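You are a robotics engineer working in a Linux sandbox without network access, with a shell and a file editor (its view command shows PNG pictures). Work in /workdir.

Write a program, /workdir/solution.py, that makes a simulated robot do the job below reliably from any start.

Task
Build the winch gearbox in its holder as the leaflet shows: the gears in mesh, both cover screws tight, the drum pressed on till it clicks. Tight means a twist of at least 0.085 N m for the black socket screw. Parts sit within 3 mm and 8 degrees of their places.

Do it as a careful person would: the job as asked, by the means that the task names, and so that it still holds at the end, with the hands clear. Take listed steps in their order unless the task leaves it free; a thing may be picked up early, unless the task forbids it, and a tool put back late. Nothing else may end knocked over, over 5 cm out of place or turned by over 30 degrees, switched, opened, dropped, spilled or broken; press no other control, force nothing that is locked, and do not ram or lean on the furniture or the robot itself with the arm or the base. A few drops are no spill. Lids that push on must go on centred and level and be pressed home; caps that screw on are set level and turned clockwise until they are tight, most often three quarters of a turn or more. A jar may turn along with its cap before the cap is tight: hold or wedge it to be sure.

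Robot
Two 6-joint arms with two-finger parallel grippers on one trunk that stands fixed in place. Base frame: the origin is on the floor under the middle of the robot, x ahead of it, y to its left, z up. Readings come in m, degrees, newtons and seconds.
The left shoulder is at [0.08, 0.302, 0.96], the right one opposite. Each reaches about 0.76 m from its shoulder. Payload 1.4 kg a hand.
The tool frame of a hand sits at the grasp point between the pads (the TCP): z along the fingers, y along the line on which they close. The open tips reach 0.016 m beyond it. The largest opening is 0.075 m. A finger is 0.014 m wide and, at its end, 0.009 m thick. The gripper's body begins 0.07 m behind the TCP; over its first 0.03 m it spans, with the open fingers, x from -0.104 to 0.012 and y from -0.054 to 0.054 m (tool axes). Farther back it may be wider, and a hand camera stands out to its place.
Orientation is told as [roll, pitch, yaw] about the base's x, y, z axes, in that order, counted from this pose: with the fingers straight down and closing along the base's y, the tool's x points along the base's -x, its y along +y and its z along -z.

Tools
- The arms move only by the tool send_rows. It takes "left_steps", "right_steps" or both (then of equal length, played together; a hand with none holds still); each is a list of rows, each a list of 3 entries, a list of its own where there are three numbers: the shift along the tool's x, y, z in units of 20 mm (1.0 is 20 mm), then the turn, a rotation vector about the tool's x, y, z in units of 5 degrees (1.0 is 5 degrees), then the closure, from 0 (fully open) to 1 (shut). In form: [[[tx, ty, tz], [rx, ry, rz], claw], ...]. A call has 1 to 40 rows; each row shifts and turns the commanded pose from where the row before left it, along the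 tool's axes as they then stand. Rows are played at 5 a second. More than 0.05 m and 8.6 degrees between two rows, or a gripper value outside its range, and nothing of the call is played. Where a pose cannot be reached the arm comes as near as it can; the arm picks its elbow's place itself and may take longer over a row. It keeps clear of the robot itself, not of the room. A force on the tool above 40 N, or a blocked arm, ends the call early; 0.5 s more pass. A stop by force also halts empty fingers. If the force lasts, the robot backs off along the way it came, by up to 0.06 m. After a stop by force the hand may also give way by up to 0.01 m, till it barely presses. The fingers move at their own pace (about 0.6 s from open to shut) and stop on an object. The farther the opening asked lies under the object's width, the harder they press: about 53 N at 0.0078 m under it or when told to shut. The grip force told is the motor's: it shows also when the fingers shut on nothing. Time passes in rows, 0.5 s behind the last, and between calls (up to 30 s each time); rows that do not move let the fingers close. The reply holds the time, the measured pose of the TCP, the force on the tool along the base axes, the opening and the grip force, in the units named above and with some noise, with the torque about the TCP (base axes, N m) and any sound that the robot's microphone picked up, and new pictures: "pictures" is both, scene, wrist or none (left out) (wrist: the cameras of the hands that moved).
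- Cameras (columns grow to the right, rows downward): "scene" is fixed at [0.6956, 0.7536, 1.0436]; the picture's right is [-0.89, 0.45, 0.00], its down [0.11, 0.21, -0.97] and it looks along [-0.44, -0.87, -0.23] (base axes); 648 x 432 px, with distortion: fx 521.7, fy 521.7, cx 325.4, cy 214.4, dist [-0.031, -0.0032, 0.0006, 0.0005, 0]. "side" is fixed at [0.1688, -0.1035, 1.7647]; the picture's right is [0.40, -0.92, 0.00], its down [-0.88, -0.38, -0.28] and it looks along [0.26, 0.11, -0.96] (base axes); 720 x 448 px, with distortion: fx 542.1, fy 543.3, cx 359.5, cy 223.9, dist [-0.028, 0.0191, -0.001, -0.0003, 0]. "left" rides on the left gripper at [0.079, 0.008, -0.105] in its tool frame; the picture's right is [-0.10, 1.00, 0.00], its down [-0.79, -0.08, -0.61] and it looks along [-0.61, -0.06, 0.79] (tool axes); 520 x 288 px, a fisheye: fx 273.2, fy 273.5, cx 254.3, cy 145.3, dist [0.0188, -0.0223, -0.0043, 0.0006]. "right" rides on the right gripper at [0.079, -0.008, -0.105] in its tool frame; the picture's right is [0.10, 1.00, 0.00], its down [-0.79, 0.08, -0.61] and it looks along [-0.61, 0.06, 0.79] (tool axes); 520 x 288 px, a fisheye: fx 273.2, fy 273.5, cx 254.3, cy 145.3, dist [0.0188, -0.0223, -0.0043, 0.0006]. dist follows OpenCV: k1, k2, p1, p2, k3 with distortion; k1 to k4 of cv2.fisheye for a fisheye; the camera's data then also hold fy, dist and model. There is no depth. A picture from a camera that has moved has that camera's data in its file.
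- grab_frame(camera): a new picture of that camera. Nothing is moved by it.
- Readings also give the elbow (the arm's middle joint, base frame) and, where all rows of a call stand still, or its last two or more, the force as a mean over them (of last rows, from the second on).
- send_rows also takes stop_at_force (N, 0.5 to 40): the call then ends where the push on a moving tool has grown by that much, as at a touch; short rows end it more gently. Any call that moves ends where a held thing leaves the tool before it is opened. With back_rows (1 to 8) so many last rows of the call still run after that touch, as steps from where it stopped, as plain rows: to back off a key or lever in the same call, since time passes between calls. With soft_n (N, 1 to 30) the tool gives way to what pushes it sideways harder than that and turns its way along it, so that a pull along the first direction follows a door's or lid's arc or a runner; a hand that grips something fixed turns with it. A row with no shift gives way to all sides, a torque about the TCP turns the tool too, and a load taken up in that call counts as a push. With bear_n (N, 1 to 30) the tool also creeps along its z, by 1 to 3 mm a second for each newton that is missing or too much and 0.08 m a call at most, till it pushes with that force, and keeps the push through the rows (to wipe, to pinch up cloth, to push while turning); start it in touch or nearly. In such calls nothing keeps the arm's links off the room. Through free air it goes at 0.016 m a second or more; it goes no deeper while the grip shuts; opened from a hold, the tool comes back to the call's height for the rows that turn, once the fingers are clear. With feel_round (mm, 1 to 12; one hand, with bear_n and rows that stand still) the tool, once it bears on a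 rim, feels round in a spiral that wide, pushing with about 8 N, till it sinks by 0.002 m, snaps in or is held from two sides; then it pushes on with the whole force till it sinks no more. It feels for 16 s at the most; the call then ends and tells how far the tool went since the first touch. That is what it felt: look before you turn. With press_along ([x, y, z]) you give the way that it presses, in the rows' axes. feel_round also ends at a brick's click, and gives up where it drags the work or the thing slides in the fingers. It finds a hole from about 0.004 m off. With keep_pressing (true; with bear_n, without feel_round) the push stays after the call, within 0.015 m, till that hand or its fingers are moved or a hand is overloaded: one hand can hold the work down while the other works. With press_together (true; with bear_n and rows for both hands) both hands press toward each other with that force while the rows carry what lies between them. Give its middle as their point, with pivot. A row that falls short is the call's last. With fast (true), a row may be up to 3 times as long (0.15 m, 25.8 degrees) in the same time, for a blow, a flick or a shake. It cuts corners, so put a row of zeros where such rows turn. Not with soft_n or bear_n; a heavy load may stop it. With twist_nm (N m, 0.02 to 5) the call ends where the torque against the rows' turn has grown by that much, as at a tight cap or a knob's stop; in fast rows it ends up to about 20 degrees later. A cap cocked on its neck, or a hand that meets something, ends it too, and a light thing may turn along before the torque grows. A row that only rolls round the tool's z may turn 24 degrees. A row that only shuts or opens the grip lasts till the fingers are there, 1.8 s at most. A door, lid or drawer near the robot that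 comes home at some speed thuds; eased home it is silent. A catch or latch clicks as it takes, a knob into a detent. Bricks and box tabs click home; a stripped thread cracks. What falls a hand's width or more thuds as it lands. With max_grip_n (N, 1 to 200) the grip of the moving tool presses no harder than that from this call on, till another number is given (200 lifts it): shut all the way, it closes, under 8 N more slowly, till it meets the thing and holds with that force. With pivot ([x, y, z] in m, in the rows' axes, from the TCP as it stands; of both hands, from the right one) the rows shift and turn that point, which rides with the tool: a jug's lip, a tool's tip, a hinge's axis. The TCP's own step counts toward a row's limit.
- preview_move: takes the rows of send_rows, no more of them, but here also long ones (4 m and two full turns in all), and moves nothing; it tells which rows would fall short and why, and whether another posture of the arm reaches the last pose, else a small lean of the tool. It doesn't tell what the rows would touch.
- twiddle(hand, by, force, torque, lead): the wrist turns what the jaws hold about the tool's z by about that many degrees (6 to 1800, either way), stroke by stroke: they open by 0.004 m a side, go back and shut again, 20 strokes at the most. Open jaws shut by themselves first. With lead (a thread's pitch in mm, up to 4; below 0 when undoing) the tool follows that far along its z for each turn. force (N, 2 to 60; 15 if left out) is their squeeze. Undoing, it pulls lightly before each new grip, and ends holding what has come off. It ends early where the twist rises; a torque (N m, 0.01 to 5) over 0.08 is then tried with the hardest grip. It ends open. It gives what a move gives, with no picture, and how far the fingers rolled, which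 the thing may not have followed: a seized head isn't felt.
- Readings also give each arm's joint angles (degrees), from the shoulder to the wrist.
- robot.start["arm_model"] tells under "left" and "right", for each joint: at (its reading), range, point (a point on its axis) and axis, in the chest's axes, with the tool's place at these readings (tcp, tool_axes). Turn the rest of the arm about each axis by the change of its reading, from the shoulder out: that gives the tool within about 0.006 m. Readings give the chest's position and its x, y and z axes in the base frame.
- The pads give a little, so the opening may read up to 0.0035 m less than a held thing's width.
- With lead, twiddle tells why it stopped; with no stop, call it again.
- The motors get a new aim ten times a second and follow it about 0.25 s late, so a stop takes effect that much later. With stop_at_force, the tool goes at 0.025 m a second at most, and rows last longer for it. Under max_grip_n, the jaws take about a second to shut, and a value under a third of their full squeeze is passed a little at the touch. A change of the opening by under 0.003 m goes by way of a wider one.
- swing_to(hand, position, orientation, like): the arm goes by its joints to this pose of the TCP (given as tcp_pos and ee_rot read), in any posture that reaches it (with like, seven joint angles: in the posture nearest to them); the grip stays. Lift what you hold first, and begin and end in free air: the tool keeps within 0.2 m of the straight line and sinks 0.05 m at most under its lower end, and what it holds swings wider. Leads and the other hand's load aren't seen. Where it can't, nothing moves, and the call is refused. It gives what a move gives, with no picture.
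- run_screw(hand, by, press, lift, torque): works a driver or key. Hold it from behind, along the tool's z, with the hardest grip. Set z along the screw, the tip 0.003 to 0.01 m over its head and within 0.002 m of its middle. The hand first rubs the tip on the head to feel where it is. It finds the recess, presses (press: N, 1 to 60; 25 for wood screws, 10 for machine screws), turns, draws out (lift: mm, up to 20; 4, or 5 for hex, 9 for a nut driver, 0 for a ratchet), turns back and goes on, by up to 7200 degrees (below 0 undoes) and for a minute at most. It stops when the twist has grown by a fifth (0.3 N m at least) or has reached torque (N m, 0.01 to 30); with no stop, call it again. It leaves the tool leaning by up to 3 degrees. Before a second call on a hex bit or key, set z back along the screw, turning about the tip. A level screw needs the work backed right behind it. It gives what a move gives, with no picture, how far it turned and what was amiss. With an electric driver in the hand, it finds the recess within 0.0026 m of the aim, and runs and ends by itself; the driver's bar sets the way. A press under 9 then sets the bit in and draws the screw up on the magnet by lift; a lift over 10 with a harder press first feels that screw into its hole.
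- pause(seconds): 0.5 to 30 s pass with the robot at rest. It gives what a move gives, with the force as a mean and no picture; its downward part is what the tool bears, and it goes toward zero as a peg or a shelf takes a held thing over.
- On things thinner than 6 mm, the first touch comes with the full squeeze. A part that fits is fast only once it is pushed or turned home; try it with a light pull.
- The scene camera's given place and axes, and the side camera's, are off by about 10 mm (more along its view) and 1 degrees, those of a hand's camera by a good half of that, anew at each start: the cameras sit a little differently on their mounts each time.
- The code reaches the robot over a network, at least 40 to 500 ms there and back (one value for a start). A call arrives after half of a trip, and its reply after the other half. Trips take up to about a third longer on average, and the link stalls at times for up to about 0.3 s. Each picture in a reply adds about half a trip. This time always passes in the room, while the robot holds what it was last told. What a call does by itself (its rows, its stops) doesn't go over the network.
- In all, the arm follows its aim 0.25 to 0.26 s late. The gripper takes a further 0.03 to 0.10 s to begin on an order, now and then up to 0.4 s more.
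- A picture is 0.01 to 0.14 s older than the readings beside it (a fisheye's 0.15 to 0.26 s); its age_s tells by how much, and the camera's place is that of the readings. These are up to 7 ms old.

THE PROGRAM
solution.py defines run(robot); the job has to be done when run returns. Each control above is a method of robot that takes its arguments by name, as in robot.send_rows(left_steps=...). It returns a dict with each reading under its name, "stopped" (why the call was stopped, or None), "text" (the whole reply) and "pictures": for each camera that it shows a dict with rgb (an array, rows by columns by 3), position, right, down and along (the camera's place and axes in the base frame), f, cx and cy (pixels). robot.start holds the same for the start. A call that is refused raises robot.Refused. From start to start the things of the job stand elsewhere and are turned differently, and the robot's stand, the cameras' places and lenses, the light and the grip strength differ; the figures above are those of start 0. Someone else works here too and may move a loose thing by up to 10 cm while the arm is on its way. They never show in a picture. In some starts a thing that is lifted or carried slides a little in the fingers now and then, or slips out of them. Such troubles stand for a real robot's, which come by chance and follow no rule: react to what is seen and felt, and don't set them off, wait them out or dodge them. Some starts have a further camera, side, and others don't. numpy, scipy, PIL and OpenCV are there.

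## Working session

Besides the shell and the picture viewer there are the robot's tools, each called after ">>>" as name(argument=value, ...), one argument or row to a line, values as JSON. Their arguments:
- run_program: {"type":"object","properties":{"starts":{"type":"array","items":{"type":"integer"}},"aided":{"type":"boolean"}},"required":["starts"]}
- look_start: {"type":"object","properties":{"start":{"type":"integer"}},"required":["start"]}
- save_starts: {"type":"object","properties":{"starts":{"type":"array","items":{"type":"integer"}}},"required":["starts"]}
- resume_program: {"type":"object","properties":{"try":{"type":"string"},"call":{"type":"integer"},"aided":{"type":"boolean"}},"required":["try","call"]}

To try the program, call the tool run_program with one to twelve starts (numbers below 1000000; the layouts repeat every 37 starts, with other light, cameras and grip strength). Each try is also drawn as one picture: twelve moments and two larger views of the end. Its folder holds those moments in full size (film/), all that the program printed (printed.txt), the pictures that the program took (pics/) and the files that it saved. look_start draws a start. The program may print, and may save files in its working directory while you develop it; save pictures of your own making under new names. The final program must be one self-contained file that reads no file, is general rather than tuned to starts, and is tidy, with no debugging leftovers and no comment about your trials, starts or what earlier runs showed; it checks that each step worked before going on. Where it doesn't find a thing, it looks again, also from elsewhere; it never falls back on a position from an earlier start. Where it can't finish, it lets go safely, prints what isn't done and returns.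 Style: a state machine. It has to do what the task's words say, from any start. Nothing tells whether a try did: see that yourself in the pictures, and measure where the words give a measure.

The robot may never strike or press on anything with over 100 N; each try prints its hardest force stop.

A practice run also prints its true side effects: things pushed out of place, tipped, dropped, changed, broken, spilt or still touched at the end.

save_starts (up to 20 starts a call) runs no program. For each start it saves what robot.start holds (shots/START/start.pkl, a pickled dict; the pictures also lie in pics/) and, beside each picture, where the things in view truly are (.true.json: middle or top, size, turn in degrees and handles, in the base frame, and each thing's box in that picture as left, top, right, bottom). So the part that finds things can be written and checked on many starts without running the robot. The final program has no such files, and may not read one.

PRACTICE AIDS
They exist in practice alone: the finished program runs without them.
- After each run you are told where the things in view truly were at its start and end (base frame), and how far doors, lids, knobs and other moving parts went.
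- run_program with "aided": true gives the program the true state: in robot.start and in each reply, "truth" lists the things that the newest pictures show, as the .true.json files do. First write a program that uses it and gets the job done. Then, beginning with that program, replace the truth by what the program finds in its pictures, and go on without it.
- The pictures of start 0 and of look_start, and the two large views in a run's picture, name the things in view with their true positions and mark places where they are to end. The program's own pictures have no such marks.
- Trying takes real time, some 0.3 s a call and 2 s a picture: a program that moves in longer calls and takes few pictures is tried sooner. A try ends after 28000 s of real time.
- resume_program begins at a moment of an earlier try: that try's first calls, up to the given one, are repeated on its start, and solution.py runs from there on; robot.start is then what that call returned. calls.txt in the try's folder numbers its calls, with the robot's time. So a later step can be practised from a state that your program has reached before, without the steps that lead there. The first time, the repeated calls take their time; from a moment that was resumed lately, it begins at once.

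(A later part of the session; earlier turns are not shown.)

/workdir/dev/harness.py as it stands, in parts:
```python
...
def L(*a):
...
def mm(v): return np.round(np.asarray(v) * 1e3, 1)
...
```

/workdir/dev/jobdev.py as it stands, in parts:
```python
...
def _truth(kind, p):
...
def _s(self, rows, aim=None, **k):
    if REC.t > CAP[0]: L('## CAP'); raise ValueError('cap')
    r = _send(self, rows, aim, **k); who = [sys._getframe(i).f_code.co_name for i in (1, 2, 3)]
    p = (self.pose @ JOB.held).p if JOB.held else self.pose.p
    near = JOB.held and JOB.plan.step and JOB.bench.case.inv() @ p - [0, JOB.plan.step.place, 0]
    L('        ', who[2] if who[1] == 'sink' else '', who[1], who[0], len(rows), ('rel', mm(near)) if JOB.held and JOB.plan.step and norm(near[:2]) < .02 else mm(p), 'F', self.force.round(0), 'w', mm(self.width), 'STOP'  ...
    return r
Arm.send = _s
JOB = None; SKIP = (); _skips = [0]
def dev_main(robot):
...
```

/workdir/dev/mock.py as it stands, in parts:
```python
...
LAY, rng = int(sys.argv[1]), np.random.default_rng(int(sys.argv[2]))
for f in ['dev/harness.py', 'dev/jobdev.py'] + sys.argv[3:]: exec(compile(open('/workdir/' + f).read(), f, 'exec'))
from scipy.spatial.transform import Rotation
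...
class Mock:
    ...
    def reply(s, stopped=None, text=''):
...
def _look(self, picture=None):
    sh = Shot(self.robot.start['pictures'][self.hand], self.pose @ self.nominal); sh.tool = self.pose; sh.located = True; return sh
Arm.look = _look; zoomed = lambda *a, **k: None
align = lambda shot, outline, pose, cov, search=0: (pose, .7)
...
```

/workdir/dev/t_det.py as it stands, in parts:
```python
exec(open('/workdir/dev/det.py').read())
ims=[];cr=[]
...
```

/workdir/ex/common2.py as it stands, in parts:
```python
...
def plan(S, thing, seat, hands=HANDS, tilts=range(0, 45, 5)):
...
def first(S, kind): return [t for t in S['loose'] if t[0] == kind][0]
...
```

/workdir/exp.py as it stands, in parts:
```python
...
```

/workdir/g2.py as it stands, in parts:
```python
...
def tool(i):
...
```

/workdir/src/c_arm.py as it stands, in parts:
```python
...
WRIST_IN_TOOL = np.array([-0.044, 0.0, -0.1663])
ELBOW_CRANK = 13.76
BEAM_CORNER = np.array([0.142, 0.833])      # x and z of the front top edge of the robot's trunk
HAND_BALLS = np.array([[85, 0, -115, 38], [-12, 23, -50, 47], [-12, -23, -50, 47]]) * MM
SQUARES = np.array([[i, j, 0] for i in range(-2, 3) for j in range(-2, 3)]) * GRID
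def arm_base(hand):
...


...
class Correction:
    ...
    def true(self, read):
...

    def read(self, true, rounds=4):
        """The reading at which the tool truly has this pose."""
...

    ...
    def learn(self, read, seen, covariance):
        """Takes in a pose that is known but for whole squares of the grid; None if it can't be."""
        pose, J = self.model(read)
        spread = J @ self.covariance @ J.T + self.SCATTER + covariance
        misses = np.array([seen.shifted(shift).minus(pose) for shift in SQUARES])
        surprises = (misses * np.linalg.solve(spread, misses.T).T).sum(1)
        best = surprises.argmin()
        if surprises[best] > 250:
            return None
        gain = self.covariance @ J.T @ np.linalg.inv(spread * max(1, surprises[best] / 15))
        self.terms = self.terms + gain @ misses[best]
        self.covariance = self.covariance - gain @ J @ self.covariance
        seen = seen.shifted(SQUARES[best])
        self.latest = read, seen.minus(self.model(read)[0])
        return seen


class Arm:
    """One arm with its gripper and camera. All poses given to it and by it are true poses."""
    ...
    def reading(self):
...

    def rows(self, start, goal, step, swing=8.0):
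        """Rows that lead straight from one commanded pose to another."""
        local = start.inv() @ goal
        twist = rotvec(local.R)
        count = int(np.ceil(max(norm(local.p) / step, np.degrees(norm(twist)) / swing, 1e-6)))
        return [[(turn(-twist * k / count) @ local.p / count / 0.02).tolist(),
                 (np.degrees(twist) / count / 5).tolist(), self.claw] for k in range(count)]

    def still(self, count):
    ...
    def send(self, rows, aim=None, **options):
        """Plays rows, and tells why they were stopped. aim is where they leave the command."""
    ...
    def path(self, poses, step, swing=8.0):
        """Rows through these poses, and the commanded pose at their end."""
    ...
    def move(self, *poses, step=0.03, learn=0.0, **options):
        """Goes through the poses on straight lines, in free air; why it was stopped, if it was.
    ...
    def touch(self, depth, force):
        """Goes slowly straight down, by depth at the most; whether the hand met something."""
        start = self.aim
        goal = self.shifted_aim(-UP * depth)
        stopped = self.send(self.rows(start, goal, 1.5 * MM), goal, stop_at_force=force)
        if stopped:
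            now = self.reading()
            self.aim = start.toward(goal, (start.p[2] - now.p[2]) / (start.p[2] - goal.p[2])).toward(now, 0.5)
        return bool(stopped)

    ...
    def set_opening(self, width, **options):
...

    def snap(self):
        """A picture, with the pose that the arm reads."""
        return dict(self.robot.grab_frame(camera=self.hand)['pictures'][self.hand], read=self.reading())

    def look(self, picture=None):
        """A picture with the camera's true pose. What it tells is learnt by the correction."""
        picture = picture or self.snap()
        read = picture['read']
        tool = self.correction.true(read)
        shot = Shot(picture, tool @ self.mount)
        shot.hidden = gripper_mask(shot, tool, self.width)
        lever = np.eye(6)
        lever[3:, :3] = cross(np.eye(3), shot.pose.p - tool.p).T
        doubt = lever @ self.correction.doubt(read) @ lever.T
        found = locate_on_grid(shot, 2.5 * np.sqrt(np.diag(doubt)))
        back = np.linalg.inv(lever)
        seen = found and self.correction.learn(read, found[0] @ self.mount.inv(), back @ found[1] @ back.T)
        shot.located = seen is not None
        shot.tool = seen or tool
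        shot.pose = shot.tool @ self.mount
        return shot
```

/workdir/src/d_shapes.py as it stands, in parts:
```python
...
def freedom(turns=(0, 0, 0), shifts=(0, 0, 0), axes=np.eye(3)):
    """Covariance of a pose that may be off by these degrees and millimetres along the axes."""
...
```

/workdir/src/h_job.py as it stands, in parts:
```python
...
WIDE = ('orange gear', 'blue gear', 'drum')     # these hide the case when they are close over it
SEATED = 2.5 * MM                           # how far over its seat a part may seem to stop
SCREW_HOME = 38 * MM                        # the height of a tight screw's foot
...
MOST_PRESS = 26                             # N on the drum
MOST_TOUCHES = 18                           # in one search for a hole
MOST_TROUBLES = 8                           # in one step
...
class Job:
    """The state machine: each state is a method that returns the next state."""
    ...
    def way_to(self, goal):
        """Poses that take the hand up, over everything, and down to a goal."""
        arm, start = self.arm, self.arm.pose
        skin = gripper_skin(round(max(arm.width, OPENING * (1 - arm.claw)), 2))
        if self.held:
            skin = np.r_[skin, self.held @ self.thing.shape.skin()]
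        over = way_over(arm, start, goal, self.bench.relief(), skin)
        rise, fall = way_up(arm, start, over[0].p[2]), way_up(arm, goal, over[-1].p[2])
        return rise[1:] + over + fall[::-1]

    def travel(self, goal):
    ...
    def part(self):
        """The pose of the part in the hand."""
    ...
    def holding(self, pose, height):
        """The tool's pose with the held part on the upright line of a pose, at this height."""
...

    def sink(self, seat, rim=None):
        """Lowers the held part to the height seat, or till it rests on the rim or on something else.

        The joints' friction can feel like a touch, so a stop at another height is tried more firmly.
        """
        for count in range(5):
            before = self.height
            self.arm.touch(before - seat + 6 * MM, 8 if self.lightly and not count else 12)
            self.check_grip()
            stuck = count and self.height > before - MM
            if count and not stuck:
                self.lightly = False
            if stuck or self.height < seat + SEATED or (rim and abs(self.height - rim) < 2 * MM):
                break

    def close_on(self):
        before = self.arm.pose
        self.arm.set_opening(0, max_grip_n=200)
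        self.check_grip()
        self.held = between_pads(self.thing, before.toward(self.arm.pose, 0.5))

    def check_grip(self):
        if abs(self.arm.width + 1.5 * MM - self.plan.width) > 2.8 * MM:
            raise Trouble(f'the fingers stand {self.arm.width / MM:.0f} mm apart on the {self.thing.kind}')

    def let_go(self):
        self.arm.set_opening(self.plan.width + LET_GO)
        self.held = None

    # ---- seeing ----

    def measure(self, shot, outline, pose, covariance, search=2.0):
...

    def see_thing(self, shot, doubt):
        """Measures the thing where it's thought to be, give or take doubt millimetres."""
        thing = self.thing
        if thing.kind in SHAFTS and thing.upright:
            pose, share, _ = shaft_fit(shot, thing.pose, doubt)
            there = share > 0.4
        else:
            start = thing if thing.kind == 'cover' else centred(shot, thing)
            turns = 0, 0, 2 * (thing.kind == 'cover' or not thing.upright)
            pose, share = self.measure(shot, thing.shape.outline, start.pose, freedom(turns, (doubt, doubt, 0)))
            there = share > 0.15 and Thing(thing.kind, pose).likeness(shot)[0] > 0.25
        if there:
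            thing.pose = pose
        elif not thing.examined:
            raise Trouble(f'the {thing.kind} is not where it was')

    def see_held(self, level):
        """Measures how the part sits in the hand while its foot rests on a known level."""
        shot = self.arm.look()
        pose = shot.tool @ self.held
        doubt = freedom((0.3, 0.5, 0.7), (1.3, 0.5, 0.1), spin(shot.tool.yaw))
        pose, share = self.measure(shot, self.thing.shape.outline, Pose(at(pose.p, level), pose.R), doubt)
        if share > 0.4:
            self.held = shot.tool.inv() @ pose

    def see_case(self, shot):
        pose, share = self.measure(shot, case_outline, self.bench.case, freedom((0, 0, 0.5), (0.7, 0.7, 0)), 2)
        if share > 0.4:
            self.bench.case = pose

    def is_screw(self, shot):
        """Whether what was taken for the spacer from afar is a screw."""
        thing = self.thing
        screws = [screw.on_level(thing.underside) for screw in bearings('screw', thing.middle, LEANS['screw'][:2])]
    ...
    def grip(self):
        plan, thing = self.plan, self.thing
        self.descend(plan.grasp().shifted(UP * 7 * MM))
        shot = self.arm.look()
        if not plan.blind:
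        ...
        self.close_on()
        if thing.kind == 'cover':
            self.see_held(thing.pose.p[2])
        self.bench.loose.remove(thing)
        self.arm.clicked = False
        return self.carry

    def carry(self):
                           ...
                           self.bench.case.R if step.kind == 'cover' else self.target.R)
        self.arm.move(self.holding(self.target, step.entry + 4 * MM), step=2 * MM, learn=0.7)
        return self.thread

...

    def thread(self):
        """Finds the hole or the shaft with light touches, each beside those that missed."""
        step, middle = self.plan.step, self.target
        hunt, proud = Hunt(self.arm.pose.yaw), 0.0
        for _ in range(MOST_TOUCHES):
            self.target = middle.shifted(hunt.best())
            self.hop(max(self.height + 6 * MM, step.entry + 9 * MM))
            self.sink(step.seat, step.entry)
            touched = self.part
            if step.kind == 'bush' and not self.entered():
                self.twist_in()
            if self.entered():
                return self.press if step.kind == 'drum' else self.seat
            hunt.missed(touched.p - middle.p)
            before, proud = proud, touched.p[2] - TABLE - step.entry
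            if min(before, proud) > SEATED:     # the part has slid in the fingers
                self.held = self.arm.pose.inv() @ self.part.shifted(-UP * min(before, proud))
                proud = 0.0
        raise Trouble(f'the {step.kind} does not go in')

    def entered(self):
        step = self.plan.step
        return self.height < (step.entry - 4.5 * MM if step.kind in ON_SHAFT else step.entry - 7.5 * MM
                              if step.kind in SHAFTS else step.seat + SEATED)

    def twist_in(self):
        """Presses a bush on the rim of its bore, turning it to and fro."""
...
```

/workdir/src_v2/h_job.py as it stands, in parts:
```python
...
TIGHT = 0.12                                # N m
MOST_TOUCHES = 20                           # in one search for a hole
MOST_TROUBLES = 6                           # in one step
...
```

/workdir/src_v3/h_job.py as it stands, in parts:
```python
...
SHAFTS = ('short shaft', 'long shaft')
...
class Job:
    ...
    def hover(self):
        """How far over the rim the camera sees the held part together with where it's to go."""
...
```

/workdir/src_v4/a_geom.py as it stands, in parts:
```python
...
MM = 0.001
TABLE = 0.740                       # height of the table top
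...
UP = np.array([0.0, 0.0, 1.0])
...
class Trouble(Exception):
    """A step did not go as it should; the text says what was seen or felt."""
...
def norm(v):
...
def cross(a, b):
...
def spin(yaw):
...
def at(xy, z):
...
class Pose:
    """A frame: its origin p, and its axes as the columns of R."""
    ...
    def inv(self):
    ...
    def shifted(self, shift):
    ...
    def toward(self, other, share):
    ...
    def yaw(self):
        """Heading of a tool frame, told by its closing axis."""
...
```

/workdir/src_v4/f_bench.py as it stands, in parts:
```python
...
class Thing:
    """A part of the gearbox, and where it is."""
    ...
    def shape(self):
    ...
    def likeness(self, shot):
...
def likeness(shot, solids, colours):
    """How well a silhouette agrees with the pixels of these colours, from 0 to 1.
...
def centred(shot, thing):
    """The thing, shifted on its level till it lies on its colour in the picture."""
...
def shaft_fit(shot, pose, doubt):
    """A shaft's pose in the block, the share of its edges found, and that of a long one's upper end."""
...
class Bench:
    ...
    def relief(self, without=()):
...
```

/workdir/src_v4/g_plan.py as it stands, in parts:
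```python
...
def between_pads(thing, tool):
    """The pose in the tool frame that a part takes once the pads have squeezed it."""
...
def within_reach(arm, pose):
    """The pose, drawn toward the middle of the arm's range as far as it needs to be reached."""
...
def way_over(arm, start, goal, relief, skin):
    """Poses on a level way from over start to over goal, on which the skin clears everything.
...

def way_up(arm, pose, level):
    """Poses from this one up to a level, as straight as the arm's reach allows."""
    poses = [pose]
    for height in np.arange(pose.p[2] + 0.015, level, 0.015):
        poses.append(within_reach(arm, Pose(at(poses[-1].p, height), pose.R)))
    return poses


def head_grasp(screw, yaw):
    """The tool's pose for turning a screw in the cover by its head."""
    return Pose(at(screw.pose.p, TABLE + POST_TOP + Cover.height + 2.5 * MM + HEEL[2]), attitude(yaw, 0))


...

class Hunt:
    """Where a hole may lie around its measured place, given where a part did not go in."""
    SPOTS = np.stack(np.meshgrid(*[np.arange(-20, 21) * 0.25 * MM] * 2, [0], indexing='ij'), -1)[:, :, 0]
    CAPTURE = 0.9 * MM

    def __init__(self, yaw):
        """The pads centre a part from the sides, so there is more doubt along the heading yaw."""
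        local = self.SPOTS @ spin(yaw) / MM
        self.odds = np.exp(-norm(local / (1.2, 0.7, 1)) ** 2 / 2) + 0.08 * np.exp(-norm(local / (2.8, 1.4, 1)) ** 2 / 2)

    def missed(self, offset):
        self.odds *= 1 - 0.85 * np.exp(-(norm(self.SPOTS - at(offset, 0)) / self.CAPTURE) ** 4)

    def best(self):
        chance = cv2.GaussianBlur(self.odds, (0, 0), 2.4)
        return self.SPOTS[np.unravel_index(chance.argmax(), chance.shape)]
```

```bash
cd /workdir; cat > dev/ed.py <<'E'
def sub(f,a,b):
    f='/workdir/'+f; s=open(f).read(); assert s.count(a)==1,(f,s.count(a),a); open(f,'w').write(s.replace(a,b))
def between(f,a,z,b):
    """replaces from the start of a up to the start of z"""
    f='/workdir/'+f; s=open(f).read(); assert s.count(a)==1,(f,s.count(a),a); i=s.index(a); j=s.index(z,i+1); open(f,'w').write(s[:i]+b+s[j:])
E
python3 - <<'E'
import sys; sys.path.insert(0,'/workdir/dev')
from ed import *
f='src/c_arm.py'
between(f,"    def snap(self):","    def look(self",'''    def snap(self):
        """A picture with the pose that the arm reads. Pictures are late, so the arm rests for a row first."""
        self.send(self.still(1), self.aim, pictures='wrist')
        return dict(self.reply['pictures'][self.hand], read=self.reading())

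''')
sub(f,"        if surprises[best] > 250:","        if surprises[best] > 70:")
sub(f,"ELBOW_CRANK = 13.76\n","ELBOW_CRANK = 13.76\nPLAY = 0.009                                # radians: more than the play of the first joint\n")
sub(f,"    def rows(self, start, goal",'''    def beside(self, pose):
        """A pose from which the way to this one takes up the first joint's play, always to the same side."""
        return pose.shifted(cross(pose.p - arm_base(self.hand), UP) * PLAY)

    def rows(self, start, goal''')
sub(f,".toward(now, 0.5)\n        return bool",".toward(now, 0.3)\n        return bool")
f='src/g_plan.py'
between(f,"def way_up(arm","def head_grasp",'''def way_up(arm, pose, level):
    """Poses from this one up to a level, as straight as the arm's reach allows, in growing steps."""
    poses, step = [pose], 4 * MM
    while (height := pose.p[2] + step) < level:
        pose = Pose(at(poses[-1].p, height), pose.R)
        poses.append(within_reach(arm, pose))
        step = min(1.3 * step, 0.018)
    return poses


''')
between(f,"class Hunt:","    def missed",'''class Hunt:
    """Where a hole may lie around its measured place, given where a part did not go in."""
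    SPOTS = np.stack(np.meshgrid(*[np.arange(-16, 17) * 0.25 * MM] * 2, [0], indexing='ij'), -1)[:, :, 0]
    CAPTURE = 0.9 * MM

    def __init__(self, yaw, doubt):
        """The pads centre a part from the sides, so there is more doubt along the heading yaw."""
        local = self.SPOTS @ spin(yaw) / doubt
        self.odds = np.exp(-norm(local / (1, 0.7, 1)) ** 2 / 2) + 0.08 * np.exp(-norm(local / (2.5, 1.5, 1)) ** 2 / 2)

''')
s=open('/workdir/'+f).read(); s=s[:s.index("    def best(self):\n        chance")]+'''    def chances(self):
        return cv2.GaussianBlur(self.odds, (0, 0), 2.4).ravel()

    def best(self):
        return self.SPOTS.reshape(-1, 3)[self.chances().argmax()]

    def promising(self, offset):
        away, chances = norm(self.SPOTS - at(offset, 0)).ravel(), self.chances()
        return away.min() < MM and chances[away.argmin()] > 0.25 * chances.max()
'''
open('/workdir/'+f,'w').write(s)
f='src/h_job.py'
sub(f,'''        over = way_over(arm, start, goal, self.bench.relief(), skin)
        rise, fall = way_up(arm, start, over[0].p[2]), way_up(arm, goal, over[-1].p[2])
        return rise[1:] + over + fall[::-1]
''','''        over = way_over(arm, start, arm.beside(goal).shifted(UP * 0.015), self.bench.relief(), skin)
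        rise, fall = way_up(arm, start, over[0].p[2]), way_up(arm, goal, over[-1].p[2])
        return rise[1:] + over + [arm.beside(pose) for pose in fall[:1:-1]] + fall[1::-1]
''')
sub(f,'''    def sink(self, seat''','''    def hover(self, level):
        """Brings the held part onto the target's line from its side, a little over a level."""
        top = self.holding(self.target, level + 9 * MM)
        self.arm.move(self.holding(self.part, max(self.height, level + 9 * MM)), self.arm.beside(top),
                      self.arm.beside(top).shifted(-UP * MM), top.shifted(-UP * 2 * MM), top.shifted(-UP * 5 * MM),
                      step=3 * MM, learn=0.4)

    def sink(self, seat''')
between(f,"    def close_on(self):","    def check_grip",'''    def close_on(self):
        """Grips the thing, and sees how it sits in the hand."""
        arm, thing, before = self.arm, self.thing, self.arm.reading()
        arm.set_opening(0, max_grip_n=200)
        self.check_grip()
        shot = arm.look()
        self.held = between_pads(thing, arm.correction.true(before.toward(arm.reading(), 0.6)))
        if thing.upright and thing.kind in CLEAR_IN_HAND:
            doubt = freedom((0.3, 0.5, 0.7), (1.3, 0.4, 0.1), spin(shot.tool.yaw))
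            pose = shot.tool @ self.held
            pose, share = self.measure(shot, thing.shape.outline, Pose(at(pose.p, thing.pose.p[2]), pose.R), doubt)
            if share > 0.45:
                self.held = shot.tool.inv() @ pose

''')
between(f,"    def see_thing(self","    def see_case",'''    def see_thing(self, shot, doubt):
        """Measures the thing where it's thought to be, give or take doubt millimetres."""
        thing = self.thing
        if thing.kind in SHAFTS and thing.upright:
            measured = self.see_block(shot)
            pose, share, _ = shaft_fit(shot, thing.pose, 1 if measured else doubt)
            pose, there = thing.pose if measured else pose, share > 0.4
        else:
            spread = freedom((0, 0, 2 * (thing.kind == 'cover' or not thing.upright)), (doubt, doubt, 0))
            pose, share = self.measure(shot, thing.shape.outline, thing.pose, spread)
            if share < 0.6 and thing.kind != 'cover':
                other = align(shot, thing.shape.outline, centred(shot, thing).pose, spread, 2)
                pose, share = other if other[1] > share + 0.05 else (pose, share)
            there = share > (0.4 if thing.kind == 'cover' else 0.28) and Thing(thing.kind, pose).likeness(shot)[0] > 0.25
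        if there:
            thing.pose = pose
        elif not thing.examined:
            raise Trouble(f'the {thing.kind} is not where it was')

    def see_block(self, shot):
        """Measures the block, whose holes tell best where the shafts' feet are; whether it could."""
        bench, pivot = self.bench, Pose(self.thing.pose.p)
        starts = [pivot @ Pose([0, 0, 0], spin(yaw)) @ pivot.inv() @ bench.block for yaw in (-6, -3, 0, 3, 6)]
        pose, share = max((align(shot, block_outline, start, freedom((0, 0, 1.5), (2, 2, 0)), 2) for start in starts),
                          key=lambda fit: fit[1])
        if share > 0.45:
            for shaft in bench.loose:
                if shaft.kind in SHAFTS and shaft.upright:
                    shaft.pose = Pose(pose @ (bench.block.inv() @ shaft.pose.p))
            bench.block = pose
        return share > 0.45

''')
sub(f,'''        if thing.kind == 'cover':
            self.see_held(thing.pose.p[2])
''','')
sub(f,'''        self.arm.move(self.holding(self.target, step.entry + 4 * MM), step=2 * MM, learn=0.7)
''','')
between(f,"    def thread(self):","    def entered",'''    def thread(self):
        """Finds the hole or the shaft with light touches, each beside those that missed."""
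        step, middle = self.plan.step, self.target
        hunt, proud = Hunt(self.arm.pose.yaw, (1 + 0.3 * self.troubles) * MM), 0.0
        for _ in range(MOST_TOUCHES):
            self.target = middle.shifted(hunt.best())
            self.hover(step.entry + max(proud, 0))
            self.arm.look()
            if not hunt.promising(self.part.p - middle.p):
                continue
            self.sink(step.seat, step.entry)
            touched = self.part
            if step.kind == 'bush' and not self.entered():
                self.twist_in()
            if self.entered():
                return self.press if step.kind == 'drum' else self.seat
            hunt.missed(touched.p - middle.p)
            before, proud = proud, touched.p[2] - TABLE - step.entry
            if min(before, proud) > SEATED:     # the part has slid in the fingers
                self.held = self.arm.pose.inv() @ self.part.shifted(-UP * min(before, proud))
                proud = 0.0
        raise Trouble(f'the {step.kind} does not go in')

''')
sub(f,"SEATED = 2.5 * MM ","CLEAR_IN_HAND = ('bush', 'pinion', 'cover') + WIDE      # these show their edges between the fingers\nSEATED = 2.5 * MM ")
sub(f,"MOST_TOUCHES = 18 ","MOST_TOUCHES = 20 ")
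f='dev/jobdev.py'
sub(f,"    p = (self.pose @ JOB.held).p","    if who[0] == 'snap': return r\n    p = (self.pose @ JOB.held).p")
sub(f,"JOB = None; SKIP","""_look = Arm.look
def _l(self, picture=None):
    fresh = picture is None
    if fresh: picture = self.snap(); was = self.pose
    s = _look(self, picture); who = sys._getframe(1).f_code.co_name
    if fresh:
        rel = JOB.held and JOB.plan.step and who == 'thread' and mm(JOB.bench.case.inv() @ JOB.part.p - [0, JOB.plan.step.place, 0])
        L('      look', who, mm(self.pose.p - was.p), '' if s.located else 'UNLOCATED', rel if isinstance(rel, np.ndarray) else '')
    return s
Arm.look = _l
_sb = Job.see_block
def _sb1(self, shot):
    was = self.thing.pose.p; o = _sb(self, shot); L('      see_block', o, mm(self.thing.pose.p), mm(self.thing.pose.p - was), _truth(self.thing.kind, was)); return o
Job.see_block = _sb1
JOB = None; SKIP""")
E
sed -i 's/^Arm.look = _look; zoomed/Arm.look = _look; Arm.snap = lambda s: None; zoomed/' dev/mock.py
for l in 0 5 9; do SLIP=.003 python3 dev/mock.py $l 1 ex/none.py; done; (time python3 dev/t_det.py) 2>&1 | tail -22 | cut -c1-200
```

```text
carry: the part has slipped out of the fingers
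sim 848 calls 277 real 11 left 0
sim 809 calls 266 real 12 left 0
carry: the part has slipped out of the fingers
carry: the part has slipped out of the fingers
sim 873 calls 286 real 11 left 0
13 10s block [0.2 0.1] -0.1 cover [ 0.1 -0.4] 0.4 | screw 75 is socket screw 1
17 12s block [0.3 0.1] 0.3 cover [-0.3 -0.2] -0.0 | screw 75 is socket screw 3
18 12s block [-0.2 -1. ] -0.0 cover [0.1 0.3] 0.6
21 11s block [ 0.3 -0.3] -0.3 cover [-0.1  0.4] -0.0
23 12s block [ 0.6 -0.3] -0.1 cover [-0.4  0.2] 0.4 | screw 75 is socket screw 1
27 13s block [0.3 0.1] -0.2 cover [-1.1 -0.6] -1.9
30 12s block [-0.1 -0.7] 0.1 cover [-0.2  0.1] -0.3
35 12s block [0.3 0.9] 0.2 cover [0.  0.4] -0.5
4 12s block [ 0.  -0.1] -0.3 cover [0.4 0. ] 0.4
7 13s block [0.1 0.5] -0.4 cover [-0.3 -0.8] 0.1
9 12s block [0.5 0.6] -0.5 cover [ 0.4 -0. ] 0.4

real	2m12.112s
user	2m10.171s
sys	0m1.165s
```

```bash
cd /workdir && ls && wc -l src/*.py && cat mk.sh
```

```text
__pycache__
base.py
cal1.pkl
cal2.pkl
cal3.pkl
dev
ex
exp.py
fing.pkl
fing.py
fr.py
g1.pkl
g1.py
g2.py
grid0.py
grid1.py
k1.py
kin0.py
last.sh
lay.py
lay2.py
lg.sh
mk.sh
mont.py
pics
runs
shots
solution.py
src
src_v0
src_v1
src_v2
src_v3
src_v4
start0
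t1.py
t2.py
t3.py
t4.py
t5.py
t6.py
v
vis0.py
   118 src/a_geom.py
   285 src/b_shot.py
   274 src/c_arm.py
   215 src/d_shapes.py
    86 src/e_relief.py
   442 src/f_bench.py
   371 src/g_plan.py
   567 src/h_job.py
  2358 total
#!/bin/bash
# mk.sh exp.py : dev build
cd /workdir; cat src/*.py dev/harness.py $1 > solution.py; python3 -m py_compile solution.py && echo built
```

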